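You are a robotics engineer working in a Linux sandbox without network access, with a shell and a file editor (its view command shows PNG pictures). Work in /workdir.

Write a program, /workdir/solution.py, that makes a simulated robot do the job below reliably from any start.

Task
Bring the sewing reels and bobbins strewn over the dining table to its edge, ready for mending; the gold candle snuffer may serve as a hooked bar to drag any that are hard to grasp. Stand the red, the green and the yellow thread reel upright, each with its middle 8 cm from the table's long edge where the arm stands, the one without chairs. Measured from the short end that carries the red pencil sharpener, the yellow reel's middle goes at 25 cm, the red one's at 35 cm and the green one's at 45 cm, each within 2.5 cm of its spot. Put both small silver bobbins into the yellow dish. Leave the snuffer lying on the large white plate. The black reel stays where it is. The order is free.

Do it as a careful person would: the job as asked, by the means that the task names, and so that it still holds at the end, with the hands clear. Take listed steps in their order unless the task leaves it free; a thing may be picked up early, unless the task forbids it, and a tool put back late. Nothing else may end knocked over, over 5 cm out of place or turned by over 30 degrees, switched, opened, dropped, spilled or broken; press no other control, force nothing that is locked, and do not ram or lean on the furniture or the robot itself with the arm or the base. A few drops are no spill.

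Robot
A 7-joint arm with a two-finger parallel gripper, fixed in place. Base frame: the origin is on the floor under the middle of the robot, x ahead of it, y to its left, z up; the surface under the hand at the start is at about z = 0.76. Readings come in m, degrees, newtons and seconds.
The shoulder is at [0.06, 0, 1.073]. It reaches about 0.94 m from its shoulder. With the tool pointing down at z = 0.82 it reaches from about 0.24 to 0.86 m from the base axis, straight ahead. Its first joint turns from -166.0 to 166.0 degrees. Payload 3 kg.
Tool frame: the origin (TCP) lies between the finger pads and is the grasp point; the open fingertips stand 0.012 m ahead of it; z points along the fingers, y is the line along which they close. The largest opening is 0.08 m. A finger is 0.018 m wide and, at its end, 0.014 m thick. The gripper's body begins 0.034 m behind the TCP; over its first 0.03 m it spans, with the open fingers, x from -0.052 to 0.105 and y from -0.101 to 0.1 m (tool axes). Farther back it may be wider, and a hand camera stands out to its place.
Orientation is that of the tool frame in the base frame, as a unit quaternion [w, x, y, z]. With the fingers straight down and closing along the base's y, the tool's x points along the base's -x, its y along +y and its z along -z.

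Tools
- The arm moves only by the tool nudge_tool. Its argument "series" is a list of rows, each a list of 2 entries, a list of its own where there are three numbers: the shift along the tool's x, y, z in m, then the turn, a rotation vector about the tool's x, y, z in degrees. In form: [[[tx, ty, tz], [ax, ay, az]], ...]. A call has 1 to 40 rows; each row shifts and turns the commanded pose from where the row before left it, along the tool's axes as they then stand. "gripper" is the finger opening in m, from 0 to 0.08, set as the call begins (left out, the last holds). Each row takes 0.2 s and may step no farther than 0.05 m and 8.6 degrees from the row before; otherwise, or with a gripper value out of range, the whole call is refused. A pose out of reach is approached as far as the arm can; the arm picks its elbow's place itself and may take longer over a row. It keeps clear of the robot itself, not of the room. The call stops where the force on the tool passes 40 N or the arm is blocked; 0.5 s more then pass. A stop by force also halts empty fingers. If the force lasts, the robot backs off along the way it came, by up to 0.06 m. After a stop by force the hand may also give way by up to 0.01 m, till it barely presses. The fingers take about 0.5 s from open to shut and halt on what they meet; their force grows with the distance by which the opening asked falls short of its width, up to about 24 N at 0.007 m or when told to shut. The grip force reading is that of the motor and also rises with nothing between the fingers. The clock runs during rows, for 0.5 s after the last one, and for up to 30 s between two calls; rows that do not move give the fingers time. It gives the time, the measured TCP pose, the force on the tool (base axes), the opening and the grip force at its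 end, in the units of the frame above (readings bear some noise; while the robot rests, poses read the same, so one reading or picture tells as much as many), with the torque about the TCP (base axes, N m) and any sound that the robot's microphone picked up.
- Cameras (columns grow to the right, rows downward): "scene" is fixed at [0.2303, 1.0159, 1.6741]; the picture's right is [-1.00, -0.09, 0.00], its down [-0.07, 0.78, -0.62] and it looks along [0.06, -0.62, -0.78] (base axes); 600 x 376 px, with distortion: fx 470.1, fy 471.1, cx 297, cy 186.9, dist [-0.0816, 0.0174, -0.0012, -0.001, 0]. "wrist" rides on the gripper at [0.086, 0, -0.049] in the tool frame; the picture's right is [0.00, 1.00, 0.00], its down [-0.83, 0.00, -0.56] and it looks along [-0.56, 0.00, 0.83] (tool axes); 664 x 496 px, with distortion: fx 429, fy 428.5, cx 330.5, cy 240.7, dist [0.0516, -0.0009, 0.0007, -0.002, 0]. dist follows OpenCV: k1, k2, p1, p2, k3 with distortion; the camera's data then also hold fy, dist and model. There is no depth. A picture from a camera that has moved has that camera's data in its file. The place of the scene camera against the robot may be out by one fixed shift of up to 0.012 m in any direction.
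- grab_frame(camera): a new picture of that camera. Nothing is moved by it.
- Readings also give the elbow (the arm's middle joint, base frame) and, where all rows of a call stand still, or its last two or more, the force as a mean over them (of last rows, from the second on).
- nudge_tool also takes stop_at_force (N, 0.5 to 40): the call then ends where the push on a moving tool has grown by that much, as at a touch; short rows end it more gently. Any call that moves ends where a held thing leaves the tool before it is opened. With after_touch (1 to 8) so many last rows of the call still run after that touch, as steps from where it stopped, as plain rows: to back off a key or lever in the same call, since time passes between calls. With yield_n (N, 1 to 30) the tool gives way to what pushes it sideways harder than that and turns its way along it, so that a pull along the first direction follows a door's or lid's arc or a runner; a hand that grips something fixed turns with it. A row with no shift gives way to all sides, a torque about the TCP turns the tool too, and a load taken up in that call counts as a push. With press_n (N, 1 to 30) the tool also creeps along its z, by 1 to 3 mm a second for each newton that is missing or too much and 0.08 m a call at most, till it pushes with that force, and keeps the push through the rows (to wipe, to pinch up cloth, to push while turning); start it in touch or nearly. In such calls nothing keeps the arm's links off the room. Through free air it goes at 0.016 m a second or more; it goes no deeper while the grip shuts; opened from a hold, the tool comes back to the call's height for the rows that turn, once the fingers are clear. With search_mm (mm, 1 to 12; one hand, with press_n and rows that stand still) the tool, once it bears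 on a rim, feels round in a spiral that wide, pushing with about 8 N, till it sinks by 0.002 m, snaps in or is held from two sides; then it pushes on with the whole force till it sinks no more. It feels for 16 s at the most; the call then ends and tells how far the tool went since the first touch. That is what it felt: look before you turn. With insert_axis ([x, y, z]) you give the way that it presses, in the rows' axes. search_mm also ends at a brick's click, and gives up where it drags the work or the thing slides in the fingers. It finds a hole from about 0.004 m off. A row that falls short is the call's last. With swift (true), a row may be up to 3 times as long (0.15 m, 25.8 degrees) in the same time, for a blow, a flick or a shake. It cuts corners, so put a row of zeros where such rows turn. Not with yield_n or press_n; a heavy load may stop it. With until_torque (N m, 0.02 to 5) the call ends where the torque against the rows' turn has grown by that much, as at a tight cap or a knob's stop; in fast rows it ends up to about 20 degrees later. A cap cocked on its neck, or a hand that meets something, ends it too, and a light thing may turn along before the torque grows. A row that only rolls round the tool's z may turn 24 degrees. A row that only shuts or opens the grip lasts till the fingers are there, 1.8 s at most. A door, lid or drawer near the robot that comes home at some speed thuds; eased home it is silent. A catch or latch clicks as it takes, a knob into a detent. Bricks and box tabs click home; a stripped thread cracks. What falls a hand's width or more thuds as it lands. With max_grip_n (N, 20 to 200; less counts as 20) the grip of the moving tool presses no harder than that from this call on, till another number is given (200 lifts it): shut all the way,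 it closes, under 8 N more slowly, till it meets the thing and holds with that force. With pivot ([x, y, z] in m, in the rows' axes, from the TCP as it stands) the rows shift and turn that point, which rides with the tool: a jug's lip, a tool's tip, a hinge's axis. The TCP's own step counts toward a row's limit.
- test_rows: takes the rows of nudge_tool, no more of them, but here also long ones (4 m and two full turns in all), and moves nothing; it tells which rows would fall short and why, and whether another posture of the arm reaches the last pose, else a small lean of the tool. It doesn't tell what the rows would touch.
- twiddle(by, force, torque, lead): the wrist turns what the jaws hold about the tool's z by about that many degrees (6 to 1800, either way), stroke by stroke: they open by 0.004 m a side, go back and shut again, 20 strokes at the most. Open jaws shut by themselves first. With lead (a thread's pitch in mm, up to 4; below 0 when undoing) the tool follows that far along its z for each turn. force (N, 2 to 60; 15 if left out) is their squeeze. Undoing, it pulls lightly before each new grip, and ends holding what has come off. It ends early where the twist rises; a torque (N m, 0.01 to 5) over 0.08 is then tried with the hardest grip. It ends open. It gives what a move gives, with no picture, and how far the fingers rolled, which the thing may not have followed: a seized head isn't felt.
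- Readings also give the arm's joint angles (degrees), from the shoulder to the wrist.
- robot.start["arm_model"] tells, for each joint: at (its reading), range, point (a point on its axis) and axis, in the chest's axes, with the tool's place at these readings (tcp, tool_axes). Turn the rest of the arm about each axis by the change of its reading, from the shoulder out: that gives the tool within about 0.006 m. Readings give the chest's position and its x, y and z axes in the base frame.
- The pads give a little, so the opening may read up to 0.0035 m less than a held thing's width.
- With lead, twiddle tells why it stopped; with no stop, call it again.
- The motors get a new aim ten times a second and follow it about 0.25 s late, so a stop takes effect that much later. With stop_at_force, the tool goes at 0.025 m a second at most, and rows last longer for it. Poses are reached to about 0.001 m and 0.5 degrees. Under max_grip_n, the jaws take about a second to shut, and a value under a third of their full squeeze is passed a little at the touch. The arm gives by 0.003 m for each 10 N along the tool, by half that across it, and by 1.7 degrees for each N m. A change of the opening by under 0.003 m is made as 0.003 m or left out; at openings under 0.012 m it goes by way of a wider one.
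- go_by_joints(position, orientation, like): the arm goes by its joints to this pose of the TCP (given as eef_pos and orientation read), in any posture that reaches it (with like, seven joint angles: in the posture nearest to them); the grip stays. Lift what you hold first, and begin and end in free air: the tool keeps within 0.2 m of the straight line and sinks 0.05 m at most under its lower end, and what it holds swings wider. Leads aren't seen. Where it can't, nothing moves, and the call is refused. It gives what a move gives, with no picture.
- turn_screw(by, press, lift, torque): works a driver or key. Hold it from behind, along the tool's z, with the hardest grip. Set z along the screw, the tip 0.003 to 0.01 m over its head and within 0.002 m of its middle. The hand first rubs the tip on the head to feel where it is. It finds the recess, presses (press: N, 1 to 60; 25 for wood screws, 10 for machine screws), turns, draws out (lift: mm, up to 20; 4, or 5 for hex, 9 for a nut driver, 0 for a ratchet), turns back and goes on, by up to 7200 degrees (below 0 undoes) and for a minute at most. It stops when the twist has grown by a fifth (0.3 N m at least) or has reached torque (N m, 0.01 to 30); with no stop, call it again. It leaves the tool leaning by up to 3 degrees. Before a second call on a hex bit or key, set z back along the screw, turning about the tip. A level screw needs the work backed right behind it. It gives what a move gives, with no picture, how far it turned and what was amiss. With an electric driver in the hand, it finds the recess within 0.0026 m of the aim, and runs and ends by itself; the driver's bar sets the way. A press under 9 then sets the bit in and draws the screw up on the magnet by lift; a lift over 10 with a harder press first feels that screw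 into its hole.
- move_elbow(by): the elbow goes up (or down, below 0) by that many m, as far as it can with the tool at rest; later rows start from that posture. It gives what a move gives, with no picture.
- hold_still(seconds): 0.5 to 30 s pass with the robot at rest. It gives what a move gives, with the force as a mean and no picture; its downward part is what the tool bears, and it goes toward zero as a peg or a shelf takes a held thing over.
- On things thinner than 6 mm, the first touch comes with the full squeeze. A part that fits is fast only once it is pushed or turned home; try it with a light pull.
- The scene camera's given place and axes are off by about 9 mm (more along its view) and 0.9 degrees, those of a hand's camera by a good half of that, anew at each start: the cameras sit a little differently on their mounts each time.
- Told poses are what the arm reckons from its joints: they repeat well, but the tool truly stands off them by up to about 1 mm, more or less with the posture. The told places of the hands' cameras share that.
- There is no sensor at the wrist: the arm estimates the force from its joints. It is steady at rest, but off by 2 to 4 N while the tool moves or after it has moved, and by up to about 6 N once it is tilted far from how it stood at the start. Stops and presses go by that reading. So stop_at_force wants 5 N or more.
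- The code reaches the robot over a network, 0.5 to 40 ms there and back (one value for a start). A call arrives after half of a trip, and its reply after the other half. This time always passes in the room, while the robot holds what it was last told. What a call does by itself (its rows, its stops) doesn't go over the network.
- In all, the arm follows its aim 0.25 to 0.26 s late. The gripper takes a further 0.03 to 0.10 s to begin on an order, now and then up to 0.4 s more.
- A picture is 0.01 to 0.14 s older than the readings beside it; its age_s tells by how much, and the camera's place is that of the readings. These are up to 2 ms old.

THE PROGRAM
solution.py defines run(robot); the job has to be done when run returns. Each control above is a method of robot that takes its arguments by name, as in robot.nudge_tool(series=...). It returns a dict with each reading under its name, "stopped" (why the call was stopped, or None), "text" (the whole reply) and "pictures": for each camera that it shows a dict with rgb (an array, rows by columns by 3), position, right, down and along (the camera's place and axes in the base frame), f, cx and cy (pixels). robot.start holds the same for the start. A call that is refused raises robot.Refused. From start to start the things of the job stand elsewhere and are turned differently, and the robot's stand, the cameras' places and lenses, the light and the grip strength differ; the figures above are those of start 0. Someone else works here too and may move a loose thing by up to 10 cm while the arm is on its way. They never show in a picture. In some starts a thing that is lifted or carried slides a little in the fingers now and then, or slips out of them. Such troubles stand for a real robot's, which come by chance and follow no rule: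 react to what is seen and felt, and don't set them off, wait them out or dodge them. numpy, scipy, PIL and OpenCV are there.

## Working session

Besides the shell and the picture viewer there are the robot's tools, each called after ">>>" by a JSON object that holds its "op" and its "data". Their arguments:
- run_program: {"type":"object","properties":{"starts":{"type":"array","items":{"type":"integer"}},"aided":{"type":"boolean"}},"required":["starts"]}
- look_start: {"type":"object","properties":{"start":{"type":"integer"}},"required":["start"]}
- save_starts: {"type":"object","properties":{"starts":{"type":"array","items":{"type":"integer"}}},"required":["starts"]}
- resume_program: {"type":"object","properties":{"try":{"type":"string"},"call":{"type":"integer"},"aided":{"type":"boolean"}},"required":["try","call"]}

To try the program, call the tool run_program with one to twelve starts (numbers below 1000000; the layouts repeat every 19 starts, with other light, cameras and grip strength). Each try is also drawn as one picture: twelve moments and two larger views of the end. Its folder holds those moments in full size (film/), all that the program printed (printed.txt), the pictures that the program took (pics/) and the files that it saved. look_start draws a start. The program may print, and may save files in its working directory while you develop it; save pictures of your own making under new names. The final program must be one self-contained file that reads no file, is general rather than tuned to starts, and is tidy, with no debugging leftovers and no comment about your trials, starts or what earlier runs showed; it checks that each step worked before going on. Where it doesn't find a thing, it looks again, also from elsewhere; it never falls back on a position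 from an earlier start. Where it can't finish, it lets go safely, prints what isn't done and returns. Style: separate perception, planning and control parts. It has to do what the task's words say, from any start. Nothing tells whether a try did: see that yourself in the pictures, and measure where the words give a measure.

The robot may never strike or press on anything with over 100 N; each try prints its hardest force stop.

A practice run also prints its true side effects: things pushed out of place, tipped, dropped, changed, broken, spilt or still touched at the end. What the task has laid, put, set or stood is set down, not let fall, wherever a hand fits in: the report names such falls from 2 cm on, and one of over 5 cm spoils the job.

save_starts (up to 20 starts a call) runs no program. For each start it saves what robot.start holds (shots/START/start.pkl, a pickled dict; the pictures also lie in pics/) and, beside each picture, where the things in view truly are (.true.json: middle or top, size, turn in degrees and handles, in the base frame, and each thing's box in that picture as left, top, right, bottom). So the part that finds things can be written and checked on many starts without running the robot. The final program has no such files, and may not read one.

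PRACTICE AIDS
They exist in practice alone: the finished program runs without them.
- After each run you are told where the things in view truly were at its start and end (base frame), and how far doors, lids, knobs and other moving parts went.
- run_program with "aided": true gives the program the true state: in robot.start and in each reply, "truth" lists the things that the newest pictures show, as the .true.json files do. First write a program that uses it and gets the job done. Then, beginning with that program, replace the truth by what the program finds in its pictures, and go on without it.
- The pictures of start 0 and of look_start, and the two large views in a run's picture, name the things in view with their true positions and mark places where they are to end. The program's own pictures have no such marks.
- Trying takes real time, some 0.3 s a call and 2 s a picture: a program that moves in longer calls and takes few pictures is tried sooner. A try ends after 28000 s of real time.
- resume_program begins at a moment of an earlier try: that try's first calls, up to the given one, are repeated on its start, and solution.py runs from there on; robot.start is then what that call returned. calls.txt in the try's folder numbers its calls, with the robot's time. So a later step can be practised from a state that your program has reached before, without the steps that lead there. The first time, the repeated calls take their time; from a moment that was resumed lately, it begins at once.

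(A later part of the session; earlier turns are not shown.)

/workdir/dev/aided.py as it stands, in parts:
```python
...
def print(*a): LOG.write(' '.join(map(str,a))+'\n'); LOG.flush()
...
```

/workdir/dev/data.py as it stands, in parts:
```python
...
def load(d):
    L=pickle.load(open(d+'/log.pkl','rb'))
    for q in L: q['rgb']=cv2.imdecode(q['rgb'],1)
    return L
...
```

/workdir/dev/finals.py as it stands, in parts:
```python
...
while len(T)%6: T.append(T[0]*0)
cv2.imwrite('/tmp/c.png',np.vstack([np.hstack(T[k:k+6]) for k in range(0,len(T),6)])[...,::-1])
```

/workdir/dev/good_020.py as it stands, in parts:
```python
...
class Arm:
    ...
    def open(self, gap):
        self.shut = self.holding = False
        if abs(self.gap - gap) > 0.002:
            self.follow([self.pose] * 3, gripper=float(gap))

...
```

>>> {"op": "run_program", "data": {"starts": [39,40,41,42,43,44,45,46,47,48,49,73]}}

```text
start 39: the program ran to its end; ended at 278 s after 199 calls; force stops 0; side effects: none; picture: runs/024_start39/film.png
truly, at the start (base frame, m): reel of thread middle [0.51, 0.451, 0.78], turned -36.0 degrees; front of the dining table top [0.156, 0.649, 0.76], turned -44.0 degrees; reel of thread middle [0.619, 0.281, 0.78], turned 152.0 degrees; reel of thread middle [0.247, 0.472, 0.78], turned 121.0 degrees; bobbin middle [0.233, 0.418, 0.766], turned 5.0 degrees; sweet dish middle [0.385, 0.5, 0.778], turned -16.0 degrees; bobbin middle [0.697, 0.214, 0.766], turned 34.0 degrees; candle snuffer middle [0.637, 0.586, 0.774], turned -142.0 degrees; side plate middle [0.099, 0.674, 0.77], turned 102.0 degrees
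truly, at the end (base frame, m): reel of thread middle [0.626, 0.126, 0.78], turned -68.0 degrees; front of the dining table top [0.156, 0.649, 0.76], turned -44.0 degrees; reel of thread middle [0.553, 0.196, 0.78], turned 147.0 degrees; reel of thread middle [0.482, 0.266, 0.78], turned 82.0 degrees; bobbin middle [0.38, 0.492, 0.77], turned -1.0 degrees; sweet dish middle [0.38, 0.498, 0.778], turned -18.0 degrees; bobbin middle [0.385, 0.51, 0.774], turned -19.0 degrees; candle snuffer middle [0.102, 0.697, 0.791], turned -100.0 degrees; side plate middle [0.099, 0.674, 0.77], turned 102.0 degrees; calculator equals key middle [0.237, 0.845, 0.776], slid to -0.0 (shut 0.0, open 0.002); calculator back key middle [0.217, 0.864, 0.776], slid to -0.0 (shut 0.0, open 0.002); calculator zero key middle [0.196, 0.884, 0.776], slid to -0.0 (shut 0.0, open 0.002); calculator clear key middle [0.176, 0.903, 0.776], slid to -0.0 (shut 0.0, open 0.002); tv remote one key middle [0.309, 0.791, 0.778], slid to -0.0 (shut 0.0, open 0.002); tv remote two key middle [0.317, 0.781, 0.778], slid to -0.0 (shut 0.0, open 0.002); calculator plus key middle [0.255, 0.864, 0.776], slid to -0.0 (shut 0.0, open 0.002)
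truly, parts that move: tv remote channel down key slides from 0 (shut) to 2 (open) mm: -0 at the start, -0 to -0 on the way, -0 at the end; calculator equals key slides from 0 (shut) to 2 (open) mm: -0 at the start, -0 to -0 on the way, -0 at the end; tv remote three key slides from 0 (shut) to 2 (open) mm: -0 at the start, -0 to -0 on the way, -0 at the end; tv remote two key slides from 0 (shut) to 2 (open) mm: -0 at the start, -0 to -0 on the way, -0 at the end; tv remote one key slides from 0 (shut) to 2 (open) mm: -0 at the start, -0 to -0 on the way, -0 at the end; calculator back key slides from 0 (shut) to 2 (open) mm: -0 at the start, -0 to -0 on the way, -0 at the end; calculator zero key slides from 0 (shut) to 2 (open) mm: -0 at the start, -0 to -0 on the way, -0 at the end; calculator clear key slides from 0 (shut) to 2 (open) mm: -0 at the start, -0 to -0 on the way, -0 at the end
Done: the reels stand on their spots, the bobbins are in the dish, the snuffer is on the plate.

start 40: the program ran to its end; ended at 245 s after 181 calls; force stops 0; side effects: none; picture: runs/024_start40/film.png
truly, at the start (base frame, m): reel of thread middle [0.477, -0.032, 0.78], turned -77.0 degrees; front of the dining table top [0.532, 0.422, 0.76], turned -84.0 degrees; reel of thread middle [0.506, 0.035, 0.78], turned 10.0 degrees; reel of thread middle [0.58, 0.046, 0.78], turned 1.0 degrees; bobbin middle [0.639, 0.045, 0.766], turned -157.0 degrees; sweet dish middle [0.632, 0.138, 0.778], turned 2.0 degrees; bobbin middle [0.496, -0.327, 0.766], turned 73.0 degrees; candle snuffer middle [0.897, 0.071, 0.774], turned -163.0 degrees; side plate middle [0.543, 0.458, 0.77], turned 145.0 degrees; long lighter middle [0.818, 0.15, 0.77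], turned 6.0 degrees; long lighter button middle [0.801, 0.148, 0.784], slid to -0.0 (shut 0.0, open 0.005)
truly, at the end (base frame, m): reel of thread middle [0.553, -0.28, 0.78], turned -103.0 degrees; front of the dining table top [0.532, 0.422, 0.76], turned -84.0 degrees; reel of thread middle [0.542, -0.181, 0.78], turned -14.0 degrees; reel of thread middle [0.533, -0.081, 0.78], turned -14.0 degrees; bobbin middle [0.641, 0.141, 0.77], turned -147.0 degrees; sweet dish middle [0.632, 0.137, 0.778], turned 2.0 degrees; bobbin middle [0.621, 0.132, 0.77], turned 133.0 degrees; candle snuffer middle [0.559, 0.476, 0.792], turned -130.0 degrees; side plate middle [0.543, 0.458, 0.77], turned 145.0 degrees; calculator equals key middle [0.72, 0.519, 0.776], slid to -0.0 (shut 0.0, open 0.002); calculator back key middle [0.717, 0.547, 0.776], slid to -0.0 (shut 0.0, open 0.002); calculator zero key middle [0.714, 0.575, 0.776], slid to -0.0 (shut 0.0, open 0.002); tv remote one key middle [0.74, 0.432, 0.778], slid to -0.0 (shut 0.0, open 0.002); tv remote two key middle [0.74, 0.419, 0.778], slid to -0.0 (shut 0.0, open 0.002); tv remote three key middle [0.739, 0.406, 0.778], slid to -0.0 (shut 0.0, open 0.002); calculator clear key middle [0.711, 0.603, 0.776], slid to -0.0 (shut 0.0, open 0.002)
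truly, parts that move: long lighter button slides from 0 (shut) to 5 (open) mm: -0 at the start, -0 to -0 on the way, -0 at the end; calculator equals key slides from 0 (shut) to 2 (open) mm: -0 at the start, -0 to -0 on the way, -0 at the end; tv remote channel down key slides from 0 (shut) to 2 (open) mm: -0 at the start, -0 to -0 on the way, -0 at the end; tv remote three key slides from 0 (shut) to 2 (open) mm: -0 at the start, -0 to -0 on the way, -0 at the end; tv remote two key slides from 0 (shut) to 2 (open) mm: -0 at the start, -0 to -0 on the way, -0 at the end; tv remote one key slides from 0 (shut) to 2 (open) mm: -0 at the start, -0 to -0 on the way, -0 at the end; calculator back key slides from 0 (shut) to 2 (open) mm: -0 at the start, -0 to -0 on the way, -0 at the end; calculator zero key slides from 0 (shut) to 2 (open) mm: -0 at the start, -0 to -0 on the way, -0 at the end
Done: the reels stand on their spots, the bobbins are in the dish, the snuffer is on the plate.

start 41: the program ran to its end; ended at 250 s after 185 calls; force stops 0; side effects: none; picture: runs/024_start41/film.png
truly, at the start (base frame, m): reel of thread middle [0.656, 0.183, 0.78], turned 166.0 degrees; front of the dining table top [0.214, 0.624, 0.76], turned -47.0 degrees; reel of thread middle [0.549, 0.266, 0.78], turned -114.0 degrees; reel of thread middle [0.519, 0.344, 0.78], turned -50.0 degrees; bobbin middle [0.275, 0.616, 0.766], turned 21.0 degrees; sweet dish middle [0.416, 0.371, 0.778], turned -162.0 degrees; bobbin middle [0.726, 0.119, 0.766], turned 84.0 degrees; candle snuffer middle [0.671, 0.533, 0.774], turned 43.0 degrees; side plate middle [0.109, 0.758, 0.77], turned 70.0 degrees; long lighter middle [0.607, 0.583, 0.77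], turned 43.0 degrees; long lighter button middle [0.594, 0.571, 0.784], slid to -0.0 (shut 0.0, open 0.005); sponge middle [0.703, 0.426, 0.776]
truly, at the end (base frame, m): reel of thread middle [0.655, 0.08, 0.78], turned 156.0 degrees; front of the dining table top [0.214, 0.624, 0.76], turned -47.0 degrees; reel of thread middle [0.588, 0.153, 0.78], turned -119.0 degrees; reel of thread middle [0.519, 0.226, 0.78], turned -60.0 degrees; bobbin middle [0.424, 0.379, 0.77], turned -4.0 degrees; sweet dish middle [0.417, 0.371, 0.778], turned -162.0 degrees; bobbin middle [0.41, 0.364, 0.77], turned 123.0 degrees; candle snuffer middle [0.109, 0.735, 0.791], turned 90.0 degrees; side plate middle [0.109, 0.758, 0.77], turned 70.0 degrees; calculator clear key middle [0.246, 0.877, 0.776], slid to -0.0 (shut 0.0, open 0.002); calculator zero key middle [0.266, 0.857, 0.776], slid to -0.0 (shut 0.0, open 0.002); calculator back key middle [0.285, 0.837, 0.776], slid to -0.0 (shut 0.0, open 0.002); calculator equals key middle [0.304, 0.816, 0.776], slid to -0.0 (shut 0.0, open 0.002); calculator one key middle [0.266, 0.896, 0.776], slid to -0.0 (shut 0.0, open 0.002); calculator two key middle [0.285, 0.876, 0.776], slid to -0.0 (shut 0.0, open 0.002); calculator three key middle [0.304, 0.855, 0.776], slid to -0.0 (shut 0.0, open 0.002)
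truly, parts that move: long lighter button slides from 0 (shut) to 5 (open) mm: -0 at the start, -0 to -0 on the way, -0 at the end; calculator equals key slides from 0 (shut) to 2 (open) mm: -0 at the start, -0 to -0 on the way, -0 at the end; tv remote channel down key slides from 0 (shut) to 2 (open) mm: -0 at the start, -0 to -0 on the way, -0 at the end; calculator back key slides from 0 (shut) to 2 (open) mm: -0 at the start, -0 to -0 on the way, -0 at the end; calculator plus key slides from 0 (shut) to 2 (open) mm: -0 at the start, -0 to -0 on the way, -0 at the end; calculator zero key slides from 0 (shut) to 2 (open) mm: -0 at the start, -0 to -0 on the way, -0 at the end; tv remote channel up key slides from 0 (shut) to 2 (open) mm: -0 at the start, -0 to -0 on the way, -0 at the end; tv remote three key slides from 0 (shut) to 2 (open) mm: -0 at the start, -0 to -0 on the way, -0 at the end
Done: the reels stand on their spots, the bobbins are in the dish, the snuffer is on the plate.

start 42: the program ran to its end; ended at 252 s after 182 calls; force stops 0; side effects: none; picture: runs/024_start42/film.png
truly, at the start (base frame, m): reel of thread middle [0.478, 0.338, 0.78], turned 125.0 degrees; front of the dining table top [0.207, 0.533, 0.76], turned -49.0 degrees; reel of thread middle [0.415, 0.375, 0.78], turned 146.0 degrees; reel of thread middle [0.545, 0.188, 0.78], turned 26.0 degrees; bobbin middle [0.278, 0.322, 0.766], turned 42.0 degrees; sweet dish middle [0.388, 0.207, 0.778], turned -111.0 degrees; bobbin middle [0.503, 0.038, 0.766], turned -56.0 degrees; candle snuffer middle [0.714, 0.47, 0.774], turned -141.0 degrees; side plate middle [0.075, 0.643, 0.77], turned -29.0 degrees; tv remote three key middle [0.385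, 0.641, 0.778], slid to -0.0 (shut 0.0, open 0.002); tv remote two key middle [0.378, 0.651, 0.778], slid to -0.0 (shut 0.0, open 0.002); tv remote one key middle [0.371, 0.662, 0.778], slid to -0.0 (shut 0.0, open 0.002); calculator equals key middle [0.304, 0.722, 0.776], slid to -0.0 (shut 0.0, open 0.002); tv remote channel down key middle [0.397, 0.663, 0.779], slid to -0.0 (shut 0.0, open 0.002); calculator back key middle [0.286, 0.743, 0.776], slid to -0.0 (shut 0.0, open 0.002); calculator plus key middle [0.324, 0.74, 0.776], slid to -0.0 (shut 0.0, open 0.002)
truly, at the end (base frame, m): reel of thread middle [0.631, -0.027, 0.78], turned 84.0 degrees; front of the dining table top [0.207, 0.533, 0.76], turned -49.0 degrees; reel of thread middle [0.565, 0.047, 0.78], turned 108.0 degrees; reel of thread middle [0.5, 0.124, 0.78], turned 22.0 degrees; bobbin middle [0.398, 0.213, 0.77], turned 18.0 degrees; sweet dish middle [0.388, 0.207, 0.778], turned -111.0 degrees; bobbin middle [0.377, 0.2, 0.77], turned -29.0 degrees; candle snuffer middle [0.074, 0.667, 0.791], turned -90.0 degrees; side plate middle [0.075, 0.643, 0.77], turned -29.0 degrees; calculator clear key middle [0.249, 0.785, 0.776], slid to -0.0 (shut 0.0, open 0.002); calculator zero key middle [0.267, 0.764, 0.776], slid to -0.0 (shut 0.0, open 0.002); calculator back key middle [0.286, 0.743, 0.776], slid to -0.0 (shut 0.0, open 0.002); calculator equals key middle [0.304, 0.722, 0.776], slid to -0.0 (shut 0.0, open 0.002); calculator one key middle [0.269, 0.803, 0.776], slid to -0.0 (shut 0.0, open 0.002); calculator two key middle [0.287, 0.782, 0.776], slid to -0.0 (shut 0.0, open 0.002); calculator three key middle [0.306, 0.761, 0.776], slid to -0.0 (shut 0.0, open 0.002)
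truly, parts that move: tv remote three key slides from 0 (shut) to 2 (open) mm: -0 at the start, -0 to -0 on the way, -0 at the end; tv remote two key slides from 0 (shut) to 2 (open) mm: -0 at the start, -0 to -0 on the way, -0 at the end; tv remote one key slides from 0 (shut) to 2 (open) mm: -0 at the start, -0 to -0 on the way, -0 at the end; calculator equals key slides from 0 (shut) to 2 (open) mm: -0 at the start, -0 to -0 on the way, -0 at the end; tv remote channel down key slides from 0 (shut) to 2 (open) mm: -0 at the start, -0 to -0 on the way, -0 at the end; calculator back key slides from 0 (shut) to 2 (open) mm: -0 at the start, -0 to -0 on the way, -0 at the end; calculator plus key slides from 0 (shut) to 2 (open) mm: -0 at the start, -0 to -0 on the way, -0 at the end; long lighter button slides from 0 (shut) to 5 (open) mm: -0 at the start, -0 to -0 on the way, -0 at the end
Done: the reels stand on their spots, the bobbins are in the dish, the snuffer is on the plate.

start 43: the program ran to its end; ended at 257 s after 196 calls; force stops 0; side effects: none; picture: runs/024_start43/film.png
truly, at the start (base frame, m): reel of thread middle [0.512, 0.252, 0.78], turned -102.0 degrees; front of the dining table top [0.175, 0.679, 0.76], turned -43.0 degrees; reel of thread middle [0.424, 0.387, 0.78], turned -134.0 degrees; reel of thread middle [0.606, 0.443, 0.78], turned -76.0 degrees; bobbin middle [0.503, 0.404, 0.766], turned -111.0 degrees; sweet dish middle [0.309, 0.472, 0.778], turned 7.0 degrees; bobbin middle [0.75, 0.211, 0.766], turned 97.0 degrees; candle snuffer middle [0.686, 0.637, 0.774], turned 51.0 degrees; side plate middle [0.135, 0.712, 0.77], turned 131.0 degrees; sponge middle [0.678, 0.517, 0.776]; tin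 of shoe polish middle [0.767, 0.407, 0.768], turned -43.0 degrees; long lighter middle [0.57, 0.666, 0.77], turned 47.0 degrees; long lighter button middle [0.559, 0.653, 0.784], slid to -0.0 (shut 0.0, open 0.005)
truly, at the end (base frame, m): front of the dining table top [0.175, 0.679, 0.76], turned -43.0 degrees; sweet dish middle [0.311, 0.471, 0.778], turned 6.0 degrees; candle snuffer middle [0.135, 0.686, 0.791], turned 90.0 degrees; side plate middle [0.135, 0.712, 0.77], turned 131.0 degrees; calculator equals key middle [0.251, 0.877, 0.776], slid to -0.0 (shut 0.0, open 0.002); calculator back key middle [0.23, 0.896, 0.776], slid to -0.0 (shut 0.0, open 0.002); calculator zero key middle [0.21, 0.915, 0.776], slid to -0.0 (shut 0.0, open 0.002); tv remote one key middle [0.324, 0.825, 0.778], slid to -0.0 (shut 0.0, open 0.002); tv remote two key middle [0.332, 0.815, 0.778], slid to -0.0 (shut 0.0, open 0.002); tv remote three key middle [0.341, 0.805, 0.778], slid to -0.0 (shut 0.0, open 0.002); calculator clear key middle [0.189, 0.934, 0.776], slid to -0.0 (shut 0.0, open 0.002); calculator plus key middle [0.269, 0.897, 0.776], slid to -0.0 (shut 0.0, open 0.002); calculator three key middle [0.249, 0.916, 0.776], slid to -0.0 (shut 0.0, open 0.002); tv remote channel down key middle [0.349, 0.829, 0.779], slid to -0.0 (shut 0.0, open 0.002); calculator two key middle [0.228, 0.935, 0.776], slid to -0.0 (shut 0.0, open 0.002); calculator one key middle [0.207, 0.954, 0.776], slid to -0.0 (shut 0.0, open 0.002)
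truly, parts that move: long lighter button slides from 0 (shut) to 5 (open) mm: -0 at the start, -0 to -0 on the way, -0 at the end; calculator equals key slides from 0 (shut) to 2 (open) mm: -0 at the start, -0 to -0 on the way, -0 at the end; tv remote channel down key slides from 0 (shut) to 2 (open) mm: -0 at the start, -0 to -0 on the way, -0 at the end; calculator back key slides from 0 (shut) to 2 (open) mm: -0 at the start, -0 to -0 on the way, -0 at the end; tv remote three key slides from 0 (shut) to 2 (open) mm: -0 at the start, -0 to -0 on the way, -0 at the end; tv remote two key slides from 0 (shut) to 2 (open) mm: -0 at the start, -0 to -0 on the way, -0 at the end; tv remote one key slides from 0 (shut) to 2 (open) mm: -0 at the start, -0 to -0 on the way, -0 at the end; calculator zero key slides from 0 (shut) to 2 (open) mm: -0 at the start, -0 to -0 on the way, -0 at the end
Done: the reels stand on their spots, the bobbins are in the dish, the snuffer is on the plate.

start 44: the program ran to its end; ended at 255 s after 195 calls; force stops 0; side effects: none; picture: runs/024_start44/film.png
truly, at the start (base frame, m): reel of thread middle [0.494, 0.288, 0.78], turned 4.0 degrees; front of the dining table top [0.148, 0.628, 0.76], turned -47.0 degrees; reel of thread middle [0.425, 0.485, 0.78], turned 101.0 degrees; reel of thread middle [0.408, 0.347, 0.78], turned 128.0 degrees; bobbin middle [0.325, 0.463, 0.766], turned -103.0 degrees; sweet dish middle [0.317, 0.337, 0.778], turned -50.0 degrees; bobbin middle [0.525, 0.23, 0.766], turned 166.0 degrees; candle snuffer middle [0.596, 0.549, 0.774], turned -142.0 degrees; side plate middle [0.177, 0.636, 0.77], turned -121.0 degrees
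truly, at the end (base frame, m): reel of thread middle [0.592, 0.085, 0.78], turned -21.0 degrees; front of the dining table top [0.148, 0.628, 0.76], turned -47.0 degrees; reel of thread middle [0.523, 0.157, 0.78], turned 64.0 degrees; reel of thread middle [0.454, 0.23, 0.78], turned 112.0 degrees; bobbin middle [0.308, 0.328, 0.77], turned -111.0 degrees; sweet dish middle [0.316, 0.338, 0.778], turned -51.0 degrees; bobbin middle [0.322, 0.346, 0.77], turned 160.0 degrees; candle snuffer middle [0.185, 0.66, 0.791], turned -110.0 degrees; side plate middle [0.177, 0.636, 0.77], turned -121.0 degrees; tv remote two key middle [0.315, 0.752, 0.778], slid to -0.0 (shut 0.0, open 0.002); tv remote three key middle [0.322, 0.742, 0.778], slid to -0.0 (shut 0.0, open 0.002); tv remote one key middle [0.307, 0.763, 0.778], slid to -0.0 (shut 0.0, open 0.002); calculator equals key middle [0.238, 0.82, 0.776], slid to -0.0 (shut 0.0, open 0.002); calculator back key middle [0.219, 0.84, 0.776], slid to -0.0 (shut 0.0, open 0.002); tv remote channel down key middle [0.333, 0.765, 0.779], slid to -0.0 (shut 0.0, open 0.002); calculator zero key middle [0.199, 0.861, 0.776], slid to -0.0 (shut 0.0, open 0.002)
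truly, parts that move: tv remote three key slides from 0 (shut) to 2 (open) mm: -0 at the start, -0 to -0 on the way, -0 at the end; tv remote two key slides from 0 (shut) to 2 (open) mm: -0 at the start, -0 to -0 on the way, -0 at the end; tv remote one key slides from 0 (shut) to 2 (open) mm: -0 at the start, -0 to -0 on the way, -0 at the end; tv remote channel down key slides from 0 (shut) to 2 (open) mm: -0 at the start, -0 to -0 on the way, -0 at the end; calculator equals key slides from 0 (shut) to 2 (open) mm: -0 at the start, -0 to -0 on the way, -0 at the end; calculator back key slides from 0 (shut) to 2 (open) mm: -0 at the start, -0 to -0 on the way, -0 at the end; calculator zero key slides from 0 (shut) to 2 (open) mm: -0 at the start, -0 to -0 on the way, -0 at the end; calculator plus key slides from 0 (shut) to 2 (open) mm: -0 at the start, -0 to -0 on the way, -0 at the end
Done: the reels stand on their spots, the bobbins are in the dish, the snuffer is on the plate.

start 45: the program ran to its end; ended at 239 s after 181 calls; force stops 0; side effects: none; picture: runs/024_start45/film.png
truly, at the start (base frame, m): reel of thread middle [0.609, 0.354, 0.78], turned 140.0 degrees; front of the dining table top [0.183, 0.608, 0.76], turned -44.0 degrees; reel of thread middle [0.444, 0.246, 0.78], turned 32.0 degrees; reel of thread middle [0.402, 0.296, 0.78], turned -156.0 degrees; bobbin middle [0.312, 0.504, 0.766], turned -51.0 degrees; sweet dish middle [0.294, 0.425, 0.778], turned -34.0 degrees; bobbin middle [0.647, 0.253, 0.766], turned 4.0 degrees; candle snuffer middle [0.554, 0.46, 0.774], turned -121.0 degrees; side plate middle [0.16, 0.597, 0.77], turned 2.0 degrees
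truly, at the end (base frame, m): reel of thread middle [0.652, 0.086, 0.78], turned 114.0 degrees; front of the dining table top [0.183, 0.608, 0.76], turned -44.0 degrees; reel of thread middle [0.579, 0.155, 0.78], turned 12.0 degrees; reel of thread middle [0.507, 0.225, 0.78], turned -168.0 degrees; bobbin middle [0.29, 0.416, 0.77], turned -53.0 degrees; sweet dish middle [0.295, 0.427, 0.778], turned -35.0 degrees; bobbin middle [0.3, 0.437, 0.77], turned 43.0 degrees; candle snuffer middle [0.155, 0.621, 0.791], turned -80.0 degrees; side plate middle [0.16, 0.597, 0.77], turned 2.0 degrees; calculator equals key middle [0.264, 0.804, 0.776], slid to -0.0 (shut 0.0, open 0.002); calculator back key middle [0.244, 0.824, 0.776], slid to -0.0 (shut 0.0, open 0.002); tv remote one key middle [0.336, 0.751, 0.778], slid to -0.0 (shut 0.0, open 0.002); tv remote two key middle [0.344, 0.741, 0.778], slid to -0.0 (shut 0.0, open 0.002); tv remote three key middle [0.352, 0.73, 0.778], slid to -0.0 (shut 0.0, open 0.002); calculator zero key middle [0.223, 0.843, 0.776], slid to -0.0 (shut 0.0, open 0.002); calculator clear key middle [0.203, 0.863, 0.776], slid to -0.0 (shut 0.0, open 0.002)
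truly, parts that move: tv remote three key slides from 0 (shut) to 2 (open) mm: -0 at the start, -0 to -0 on the way, -0 at the end; tv remote two key slides from 0 (shut) to 2 (open) mm: -0 at the start, -0 to -0 on the way, -0 at the end; tv remote one key slides from 0 (shut) to 2 (open) mm: -0 at the start, -0 to -0 on the way, -0 at the end; calculator equals key slides from 0 (shut) to 2 (open) mm: -0 at the start, -0 to -0 on the way, -0 at the end; tv remote channel down key slides from 0 (shut) to 2 (open) mm: -0 at the start, -0 to -0 on the way, -0 at the end; calculator back key slides from 0 (shut) to 2 (open) mm: -0 at the start, -0 to -0 on the way, -0 at the end; calculator zero key slides from 0 (shut) to 2 (open) mm: -0 at the start, -0 to -0 on the way, -0 at the end; calculator clear key slides from 0 (shut) to 2 (open) mm: -0 at the start, -0 to -0 on the way, -0 at the end
Done: the reels stand on their spots, the bobbins are in the dish, the snuffer is on the plate.

start 46: the program ran to its end; ended at 249 s after 182 calls; force stops 0; side effects: none; picture: runs/024_start46/film.png
truly, at the start (base frame, m): reel of thread middle [0.386, 0.5, 0.78], turned 102.0 degrees; front of the dining table top [0.093, 0.61, 0.76], turned -39.0 degrees; reel of thread middle [0.442, 0.219, 0.78], turned 24.0 degrees; reel of thread middle [0.232, 0.43, 0.78], turned -150.0 degrees; bobbin middle [0.139, 0.422, 0.766], turned -23.0 degrees; sweet dish middle [0.491, 0.361, 0.778], turned -136.0 degrees; bobbin middle [0.574, 0.336, 0.766], turned -111.0 degrees; candle snuffer middle [0.591, 0.599, 0.774], turned -134.0 degrees; side plate middle [0.061, 0.595, 0.77], turned -18.0 degrees
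truly, at the end (base frame, m): reel of thread middle [0.609, 0.133, 0.78], turned 59.0 degrees; front of the dining table top [0.093, 0.61, 0.76], turned -39.0 degrees; reel of thread middle [0.534, 0.197, 0.78], turned 7.0 degrees; reel of thread middle [0.452, 0.259, 0.78], turned 176.0 degrees; bobbin middle [0.482, 0.353, 0.77], turned -62.0 degrees; sweet dish middle [0.491, 0.361, 0.778], turned -136.0 degrees; bobbin middle [0.499, 0.369, 0.77], turned -65.0 degrees; candle snuffer middle [0.059, 0.62, 0.791], turned -90.0 degrees; side plate middle [0.061, 0.595, 0.77], turned -18.0 degrees; calculator equals key middle [0.155, 0.813, 0.776], slid to -0.0 (shut 0.0, open 0.002); calculator back key middle [0.133, 0.83, 0.776], slid to -0.0 (shut 0.0, open 0.002); tv remote one key middle [0.232, 0.766, 0.778], slid to -0.0 (shut 0.0, open 0.002); tv remote two key middle [0.241, 0.756, 0.778], slid to -0.0 (shut 0.0, open 0.002); tv remote three key middle [0.25, 0.747, 0.778], slid to -0.0 (shut 0.0, open 0.002); calculator zero key middle [0.111, 0.848, 0.776], slid to -0.0 (shut 0.0, open 0.002); calculator clear key middle [0.089, 0.865, 0.776], slid to -0.0 (shut 0.0, open 0.002)
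truly, parts that move: calculator equals key slides from 0 (shut) to 2 (open) mm: -0 at the start, -0 to -0 on the way, -0 at the end; tv remote channel down key slides from 0 (shut) to 2 (open) mm: -0 at the start, -0 to -0 on the way, -0 at the end; calculator back key slides from 0 (shut) to 2 (open) mm: -0 at the start, -0 to -0 on the way, -0 at the end; tv remote three key slides from 0 (shut) to 2 (open) mm: -0 at the start, -0 to -0 on the way, -0 at the end; tv remote two key slides from 0 (shut) to 2 (open) mm: -0 at the start, -0 to -0 on the way, -0 at the end; tv remote one key slides from 0 (shut) to 2 (open) mm: -0 at the start, -0 to -0 on the way, -0 at the end; calculator zero key slides from 0 (shut) to 2 (open) mm: -0 at the start, -0 to -0 on the way, -0 at the end; calculator clear key slides from 0 (shut) to 2 (open) mm: -0 at the start, -0 to -0 on the way, -0 at the end
Done: the reels stand on their spots, the bobbins are in the dish, the snuffer is on the plate.

start 47: the program ran to its end; ended at 259 s after 189 calls; force stops 0; side effects: none; picture: runs/024_start47/film.png
truly, at the start (base frame, m): reel of thread middle [0.42, 0.256, 0.78], turned 115.0 degrees; front of the dining table top [0.019, 0.394, 0.76], turned -7.0 degrees; reel of thread middle [0.275, 0.461, 0.78], turned -167.0 degrees; reel of thread middle [0.438, 0.393, 0.78], turned -168.0 degrees; bobbin middle [0.378, 0.361, 0.766], turned 6.0 degrees; sweet dish middle [0.287, 0.301, 0.778], turned 45.0 degrees; bobbin middle [0.689, 0.321, 0.766], turned 32.0 degrees; candle snuffer middle [0.525, 0.749, 0.774], turned 7.0 degrees; side plate middle [0.032, 0.406, 0.77], turned -162.0 degrees; tv remote three key middle [0.079, 0.593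, 0.778], slid to -0.0 (shut 0.0, open 0.002); tv remote two key middle [0.066, 0.597, 0.778], slid to -0.0 (shut 0.0, open 0.002); tv remote one key middle [0.054, 0.6, 0.778], slid to -0.0 (shut 0.0, open 0.002); tv remote channel down key middle [0.072, 0.618, 0.779], slid to -0.0 (shut 0.0, open 0.002); tv remote channel up key middle [0.08, 0.651, 0.779], slid to -0.0 (shut 0.0, open 0.002); tv remote middle [0.077, 0.639, 0.768], turned -15.0 degrees; long lighter middle [0.346, 0.616, 0.77], turned 83.0 degrees
truly, at the end (base frame, m): reel of thread middle [0.704, 0.261, 0.78], turned 97.0 degrees; front of the dining table top [0.019, 0.394, 0.76], turned -7.0 degrees; reel of thread middle [0.607, 0.274, 0.78], turned 156.0 degrees; reel of thread middle [0.508, 0.286, 0.78], turned 178.0 degrees; bobbin middle [0.295, 0.31, 0.77], turned 10.0 degrees; sweet dish middle [0.287, 0.302, 0.778], turned 45.0 degrees; bobbin middle [0.279, 0.293, 0.77], turned 63.0 degrees; candle snuffer middle [0.029, 0.431, 0.791], turned -80.0 degrees; side plate middle [0.032, 0.406, 0.77], turned -162.0 degrees; calculator equals key middle [-0.036, 0.599, 0.776], slid to -0.0 (shut 0.0, open 0.002); tv remote one key middle [0.054, 0.6, 0.778], slid to -0.0 (shut 0.0, open 0.002); tv remote two key middle [0.066, 0.597, 0.778], slid to -0.0 (shut 0.0, open 0.002); calculator back key middle [-0.064, 0.602, 0.776], slid to -0.0 (shut 0.0, open 0.002); tv remote three key middle [0.079, 0.593, 0.778], slid to -0.0 (shut 0.0, open 0.002); calculator zero key middle [-0.092, 0.605, 0.776], slid to -0.0 (shut 0.0, open 0.002); calculator plus key middle [-0.033, 0.626, 0.776], slid to -0.0 (shut 0.0, open 0.002)
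truly, parts that move: tv remote three key slides from 0 (shut) to 2 (open) mm: -0 at the start, -0 to -0 on the way, -0 at the end; tv remote two key slides from 0 (shut) to 2 (open) mm: -0 at the start, -0 to -0 on the way, -0 at the end; tv remote one key slides from 0 (shut) to 2 (open) mm: -0 at the start, -0 to -0 on the way, -0 at the end; tv remote channel down key slides from 0 (shut) to 2 (open) mm: -0 at the start, -0 to -0 on the way, -0 at the end; tv remote channel up key slides from 0 (shut) to 2 (open) mm: -0 at the start, -0 to -0 on the way, -0 at the end; calculator equals key slides from 0 (shut) to 2 (open) mm: -0 at the start, -0 to -0 on the way, -0 at the end; calculator back key slides from 0 (shut) to 2 (open) mm: -0 at the start, -0 to -0 on the way, -0 at the end; calculator zero key slides from 0 (shut) to 2 (open) mm: -0 at the start, -0 to -0 on the way, -0 at the end
Done: the reels stand on their spots, the bobbins are in the dish, the snuffer is on the plate.

start 48: the program ran to its end; ended at 258 s after 196 calls; force stops 0; side effects: none; picture: runs/024_start48/film.png
truly, at the start (base frame, m): reel of thread middle [0.512, -0.022, 0.78], turned -80.0 degrees; front of the dining table top [0.461, 0.513, 0.76], turned -84.0 degrees; reel of thread middle [0.562, 0.274, 0.78], turned 168.0 degrees; reel of thread middle [0.38, 0.332, 0.78], turned -94.0 degrees; bobbin middle [0.584, 0.363, 0.766], turned -39.0 degrees; sweet dish middle [0.514, 0.135, 0.778], turned 153.0 degrees; bobbin middle [0.582, -0.123, 0.766], turned -138.0 degrees; candle snuffer middle [0.893, 0.133, 0.774], turned 143.0 degrees; side plate middle [0.417, 0.694, 0.77], turned 151.0 degrees; long lighter middle [0.749, 0.242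, 0.77], turned 6.0 degrees; long lighter button middle [0.731, 0.24, 0.784], slid to -0.0 (shut 0.0, open 0.005); tv remote three key middle [0.668, 0.498, 0.778], slid to -0.0 (shut 0.0, open 0.002); tv remote two key middle [0.668, 0.511, 0.778], slid to -0.0 (shut 0.0, open 0.002); tv remote one key middle [0.669, 0.524, 0.778], slid to -0.0 (shut 0.0, open 0.002); tv remote channel down key middle [0.69, 0.51, 0.779], slid to -0.0 (shut 0.0, open 0.002); sponge middle [0.731, 0.059, 0.776]
truly, at the end (base frame, m): reel of thread middle [0.486, -0.19, 0.78], turned -99.0 degrees; front of the dining table top [0.461, 0.513, 0.76], turned -84.0 degrees; reel of thread middle [0.476, -0.091, 0.78], turned 124.0 degrees; reel of thread middle [0.465, 0.009, 0.78], turned -137.0 degrees; bobbin middle [0.504, 0.128, 0.77], turned -49.0 degrees; sweet dish middle [0.514, 0.133, 0.778], turned 154.0 degrees; bobbin middle [0.524, 0.137, 0.77], turned -108.0 degrees; candle snuffer middle [0.448, 0.705, 0.79], turned -160.0 degrees; side plate middle [0.417, 0.694, 0.77], turned 151.0 degrees; calculator clear key middle [0.639, 0.695, 0.776], slid to -0.0 (shut 0.0, open 0.002); calculator zero key middle [0.642, 0.667, 0.776], slid to -0.0 (shut 0.0, open 0.002); calculator back key middle [0.645, 0.639, 0.776], slid to -0.0 (shut 0.0, open 0.002); calculator equals key middle [0.648, 0.611, 0.776], slid to -0.0 (shut 0.0, open 0.002); calculator one key middle [0.666, 0.698, 0.776], slid to -0.0 (shut 0.0, open 0.002); calculator two key middle [0.669, 0.67, 0.776], slid to -0.0 (shut 0.0, open 0.002); calculator three key middle [0.672, 0.642, 0.776], slid to -0.0 (shut 0.0, open 0.002)
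truly, parts that move: long lighter button slides from 0 (shut) to 5 (open) mm: -0 at the start, -0 to -0 on the way, -0 at the end; tv remote three key slides from 0 (shut) to 2 (open) mm: -0 at the start, -0 to -0 on the way, -0 at the end; tv remote two key slides from 0 (shut) to 2 (open) mm: -0 at the start, -0 to -0 on the way, -0 at the end; tv remote one key slides from 0 (shut) to 2 (open) mm: -0 at the start, -0 to -0 on the way, -0 at the end; tv remote channel down key slides from 0 (shut) to 2 (open) mm: -0 at the start, -0 to -0 on the way, -0 at the end; calculator equals key slides from 0 (shut) to 2 (open) mm: -0 at the start, -0 to -0 on the way, -0 at the end; calculator back key slides from 0 (shut) to 2 (open) mm: -0 at the start, -0 to -0 on the way, -0 at the end; calculator zero key slides from 0 (shut) to 2 (open) mm: -0 at the start, -0 to -0 on the way, -0 at the end
Done: the reels stand on their spots, the bobbins are in the dish, the snuffer is on the plate.

start 49: the program ran to its end; ended at 270 s after 204 calls; force stops 0; side effects: none; picture: runs/024_start49/film.png
truly, at the start (base frame, m): reel of thread middle [0.541, 0.071, 0.78], turned -74.0 degrees; front of the dining table top [0.198, 0.6, 0.76], turned -48.0 degrees; reel of thread middle [0.578, 0.169, 0.78], turned 49.0 degrees; reel of thread middle [0.506, 0.264, 0.78], turned 51.0 degrees; bobbin middle [0.412, 0.455, 0.766], turned -79.0 degrees; sweet dish middle [0.395, 0.33, 0.778], turned -160.0 degrees; bobbin middle [0.682, -0.042, 0.766], turned 115.0 degrees; candle snuffer middle [0.652, 0.496, 0.774], turned 42.0 degrees; side plate middle [0.168, 0.663, 0.77], turned -144.0 degrees
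truly, at the end (base frame, m): reel of thread middle [0.625, 0.045, 0.78], turned -77.0 degrees; front of the dining table top [0.198, 0.6, 0.76], turned -48.0 degrees; reel of thread middle [0.559, 0.119, 0.78], turned 44.0 degrees; reel of thread middle [0.493, 0.195, 0.78], turned 39.0 degrees; sweet dish middle [0.393, 0.331, 0.778], turned -160.0 degrees; bobbin middle [0.385, 0.323, 0.77], turned 163.0 degrees; candle snuffer middle [0.164, 0.64, 0.791], turned 80.0 degrees; side plate middle [0.168, 0.663, 0.77], turned -144.0 degrees; calculator equals key middle [0.292, 0.789, 0.776], slid to -0.0 (shut 0.0, open 0.002); calculator back key middle [0.274, 0.81, 0.776], slid to -0.0 (shut 0.0, open 0.002); calculator zero key middle [0.255, 0.831, 0.776], slid to -0.0 (shut 0.0, open 0.002); tv remote one key middle [0.36, 0.73, 0.778], slid to -0.0 (shut 0.0, open 0.002); calculator clear key middle [0.237, 0.852, 0.776], slid to -0.0 (shut 0.0, open 0.002); tv remote two key middle [0.367, 0.72, 0.778], slid to -0.0 (shut 0.0, open 0.002); tv remote three key middle [0.375, 0.709, 0.778], slid to -0.0 (shut 0.0, open 0.002); calculator plus key middle [0.313, 0.807, 0.776], slid to -0.0 (shut 0.0, open 0.002)
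truly, parts that move: tv remote three key slides from 0 (shut) to 2 (open) mm: -0 at the start, -0 to -0 on the way, -0 at the end; tv remote two key slides from 0 (shut) to 2 (open) mm: -0 at the start, -0 to -0 on the way, -0 at the end; tv remote one key slides from 0 (shut) to 2 (open) mm: -0 at the start, -0 to -0 on the way, -0 at the end; calculator equals key slides from 0 (shut) to 2 (open) mm: -0 at the start, -0 to -0 on the way, -0 at the end; tv remote channel down key slides from 0 (shut) to 2 (open) mm: -0 at the start, -0 to -0 on the way, -0 at the end; calculator back key slides from 0 (shut) to 2 (open) mm: -0 at the start, -0 to -0 on the way, -0 at the end; calculator plus key slides from 0 (shut) to 2 (open) mm: -0 at the start, -0 to -0 on the way, -0 at the end; calculator zero key slides from 0 (shut) to 2 (open) mm: -0 at the start, -0 to -0 on the way, -0 at the end
Done: the reels stand on their spots, the bobbins are in the dish, the snuffer is on the plate.

start 73: the program ran to its end; ended at 262 s after 206 calls; force stops 0; side effects: none; picture: runs/024_start73/film.png
truly, at the start (base frame, m): reel of thread middle [0.512, 0.102, 0.78], turned 93.0 degrees; front of the dining table top [0.035, 0.578, 0.76], turned -44.0 degrees; reel of thread middle [0.206, 0.299, 0.78], turned 60.0 degrees; reel of thread middle [0.252, 0.402, 0.78], turned -152.0 degrees; bobbin middle [0.335, 0.448, 0.766], turned -99.0 degrees; sweet dish middle [0.173, 0.371, 0.778], turned 37.0 degrees; bobbin middle [0.617, 0.104, 0.766], turned -68.0 degrees; candle snuffer middle [0.6, 0.667, 0.774], turned 139.0 degrees; side plate middle [0.035, 0.588, 0.77], turned 54.0 degrees; reel of thread middle [0.675, -0.012, 0.78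], turned -44.0 degrees; tin of shoe polish middle [0.62, 0.291, 0.768], turned -44.0 degrees; sponge middle [0.534, 0.402, 0.776]; school shoe middle [0.802, 0.22, 0.802], turned 46.0 degrees
truly, at the end (base frame, m): front of the dining table top [0.035, 0.578, 0.76], turned -44.0 degrees; bobbin middle [0.167, 0.361, 0.77], turned -93.0 degrees; sweet dish middle [0.171, 0.373, 0.778], turned 38.0 degrees; bobbin middle [0.174, 0.382, 0.77], turned -3.0 degrees; candle snuffer middle [0.058, 0.594, 0.792], turned -173.0 degrees; side plate middle [0.035, 0.588, 0.77], turned 54.0 degrees; calculator equals key middle [0.116, 0.774, 0.776], slid to -0.0 (shut 0.0, open 0.002); calculator back key middle [0.096, 0.793, 0.776], slid to -0.0 (shut 0.0, open 0.002); tv remote one key middle [0.188, 0.72, 0.778], slid to -0.0 (shut 0.0, open 0.002); tv remote two key middle [0.196, 0.71, 0.778], slid to -0.0 (shut 0.0, open 0.002); tv remote three key middle [0.204, 0.699, 0.778], slid to -0.0 (shut 0.0, open 0.002); tv remote channel down key middle [0.213, 0.723, 0.779], slid to -0.0 (shut 0.0, open 0.002); tv remote middle [0.231, 0.737, 0.768], turned -52.0 degrees; calculator middle [0.13, 0.848, 0.767], turned -44.0 degrees; tv remote power key middle [0.272, 0.769, 0.779], slid to -0.0 (shut 0.0, open 0.002); torch catch middle [-0.039, 0.965, 0.801], turned to 0.0 degrees (shut 0.0, open 90.0)
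truly, parts that move: tv remote three key slides from 0 (shut) to 2 (open) mm: -0 at the start, -0 to -0 on the way, -0 at the end; tv remote two key slides from 0 (shut) to 2 (open) mm: -0 at the start, -0 to -0 on the way, -0 at the end; calculator equals key slides from 0 (shut) to 2 (open) mm: -0 at the start, -0 to -0 on the way, -0 at the end; calculator back key slides from 0 (shut) to 2 (open) mm: -0 at the start, -0 to -0 on the way, -0 at the end; tv remote one key slides from 0 (shut) to 2 (open) mm: -0 at the start, -0 to -0 on the way, -0 at the end; calculator zero key slides from 0 (shut) to 2 (open) mm: -0 at the start, -0 to -0 on the way, -0 at the end; calculator clear key slides from 0 (shut) to 2 (open) mm: -0 at the start, -0 to -0 on the way, -0 at the end; tv remote channel down key slides from 0 (shut) to 2 (open) mm: -0 at the start, -0 to -0 on the way, -0 at the end
Done: the reels stand on their spots, the bobbins are in the dish, the snuffer is on the plate.
```

```bash
cd /workdir; ls runs/024_start43 runs/024_start43/film; ls runs/024_start43/pics | tail -12; cat > dev/meas.py <<'E'
import numpy as np
def meas(name, top, yaw, reels):
    a=np.radians(yaw); u=-np.array([np.cos(a),np.sin(a)]); v=np.array([-np.sin(a),np.cos(a)])
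    c=np.array(top)-.95*u-.135*v
    print(name,' '.join('(%.3f %.3f)'%((np.array(r)-c)@u,(np.array(r)-c)@v) for r in reels))
E
python3 - <<'E'
import sys; sys.path.insert(0,'/workdir/dev')
from meas import meas
meas(39,[.156,.649],-44,[(.626,.126),(.553,.196),(.482,.266)])
meas(40,[.532,.422],-84,[(.553,-.28),(.542,-.181),(.533,-.081)])
meas(41,[.214,.624],-47,[(.655,.08),(.588,.153),(.519,.226)])
meas(42,[.207,.533],-49,[(.631,-.027),(.565,.047),(.5,.124)])
meas(44,[.148,.628],-47,[(.592,.085),(.523,.157),(.454,.23)])
meas(45,[.183,.608],-44,[(.652,.086),(.579,.155),(.507,.225)])
meas(46,[.093,.61],-39,[(.609,.133),(.534,.197),(.452,.259)])
meas(47,[.019,.394],-7,[(.704,.261),(.607,.274),(.508,.286)])
meas(48,[.461,.513],-84,[(.486,-.19),(.476,-.091),(.465,.009)])
meas(49,[.198,.6],-48,[(.625,.045),(.559,.119),(.493,.195)])
E
```

```text
runs/024_start43:
calls.txt
film
film.png
pics
printed.txt
solution.py

runs/024_start43/film:
00_0s.png
01_17s.png
02_50s.png
03_67s.png
04_84s.png
05_100s.png
06_114s.png
07_136s.png
08_160s.png
09_191s.png
10_224s.png
11_257s.png
216_wrist.json
216_wrist.png
218_wrist.json
218_wrist.png
221_wrist.json
221_wrist.png
223_wrist.json
223_wrist.png
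225_wrist.json
225_wrist.png
227_wrist.json
227_wrist.png
39 (0.249 0.085) (0.350 0.085) (0.449 0.086)
40 (0.250 0.083) (0.349 0.082) (0.450 0.083)
41 (0.251 0.087) (0.350 0.087) (0.451 0.087)
42 (0.249 0.088) (0.348 0.086) (0.449 0.088)
44 (0.250 0.089) (0.350 0.088) (0.450 0.087)
45 (0.250 0.085) (0.350 0.084) (0.451 0.085)
46 (0.249 0.089) (0.347 0.092) (0.450 0.088)
47 (0.254 0.086) (0.352 0.088) (0.451 0.087)
48 (0.248 0.086) (0.348 0.087) (0.448 0.086)
49 (0.252 0.081) (0.351 0.081) (0.452 0.083)
```

View /workdir/runs/024_start43/film.png

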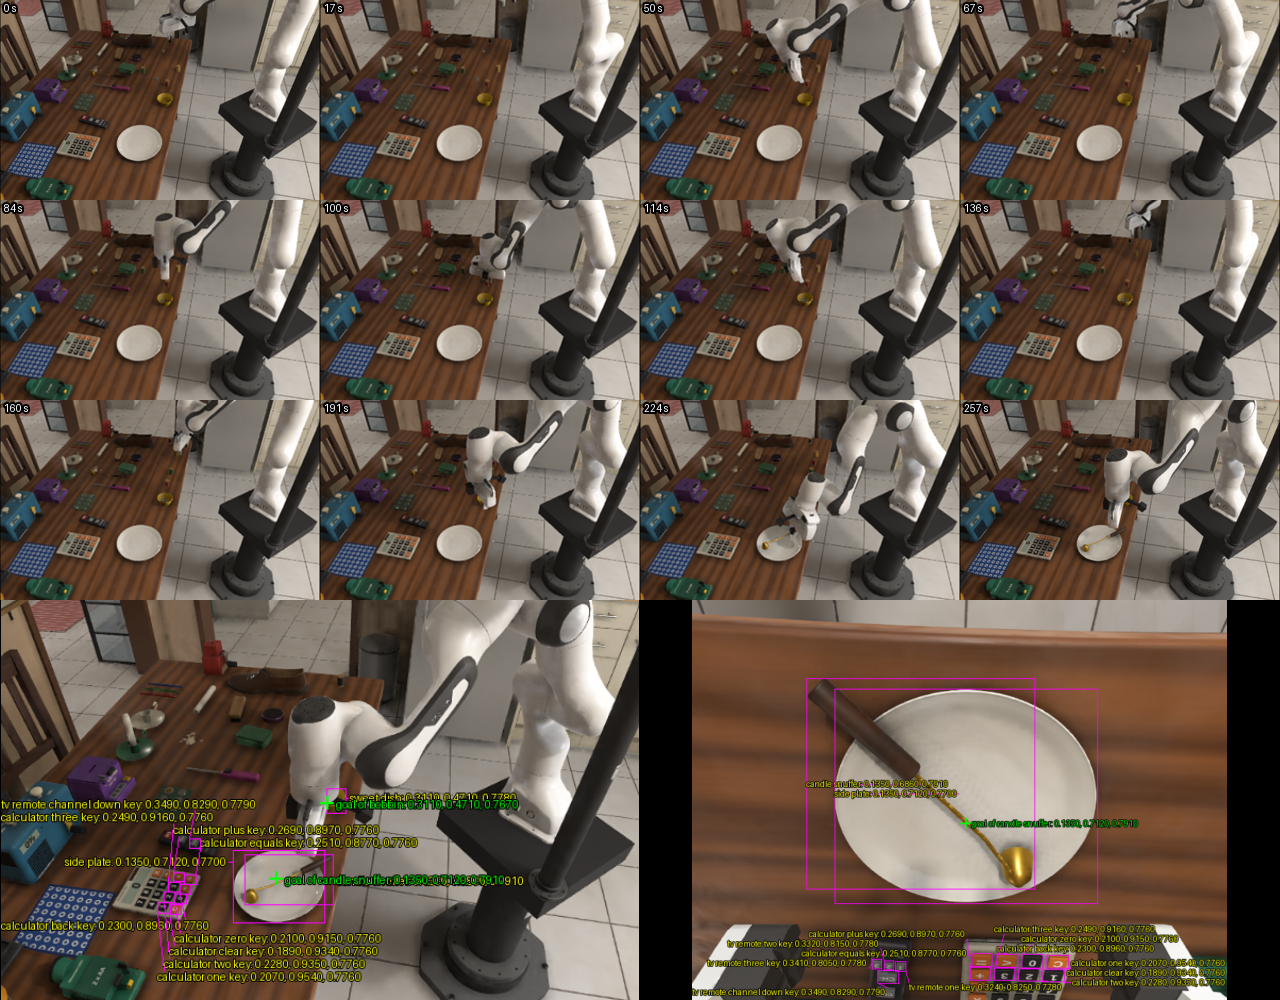

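```bash
cd /workdir && cat > dev/ends.py <<'E'
"""ends.py <prefix>: last dish view and last red-reel view of clean-build tries -> /tmp/c.png"""
import sys,glob,json,numpy as np,cv2
tiles=[]
for d in sorted(glob.glob('/workdir/runs/'+sys.argv[1]+'*')):
    F=sorted(glob.glob(d+'/pics/*_wrist.png'),key=lambda f:int(f.split('/')[-1].split('_')[0]))
    J=[json.load(open(f[:-3]+'json')) for f in F]
    k=[i for i,j in enumerate(J) if -0.992<j['along'][2]<-0.98 and i<len(J)-5][-1]
    a=cv2.imread(F[k])[120:360,210:450]; b=cv2.resize(cv2.imread(F[k+2])[30:400],(430,240))
    t=np.hstack([a,b]); cv2.putText(t,d.split('start')[-1]+' (%d)'%len(F),(4,20),0,.7,(255,255,255),2); tiles.append(t)
while len(tiles)%2: tiles.append(0*tiles[0])
cv2.imwrite('/tmp/c.png',np.vstack([np.hstack(tiles[i:i+2]) for i in range(0,len(tiles),2)]))
E
python3 dev/ends.py 024
```

```text
(no output)
```

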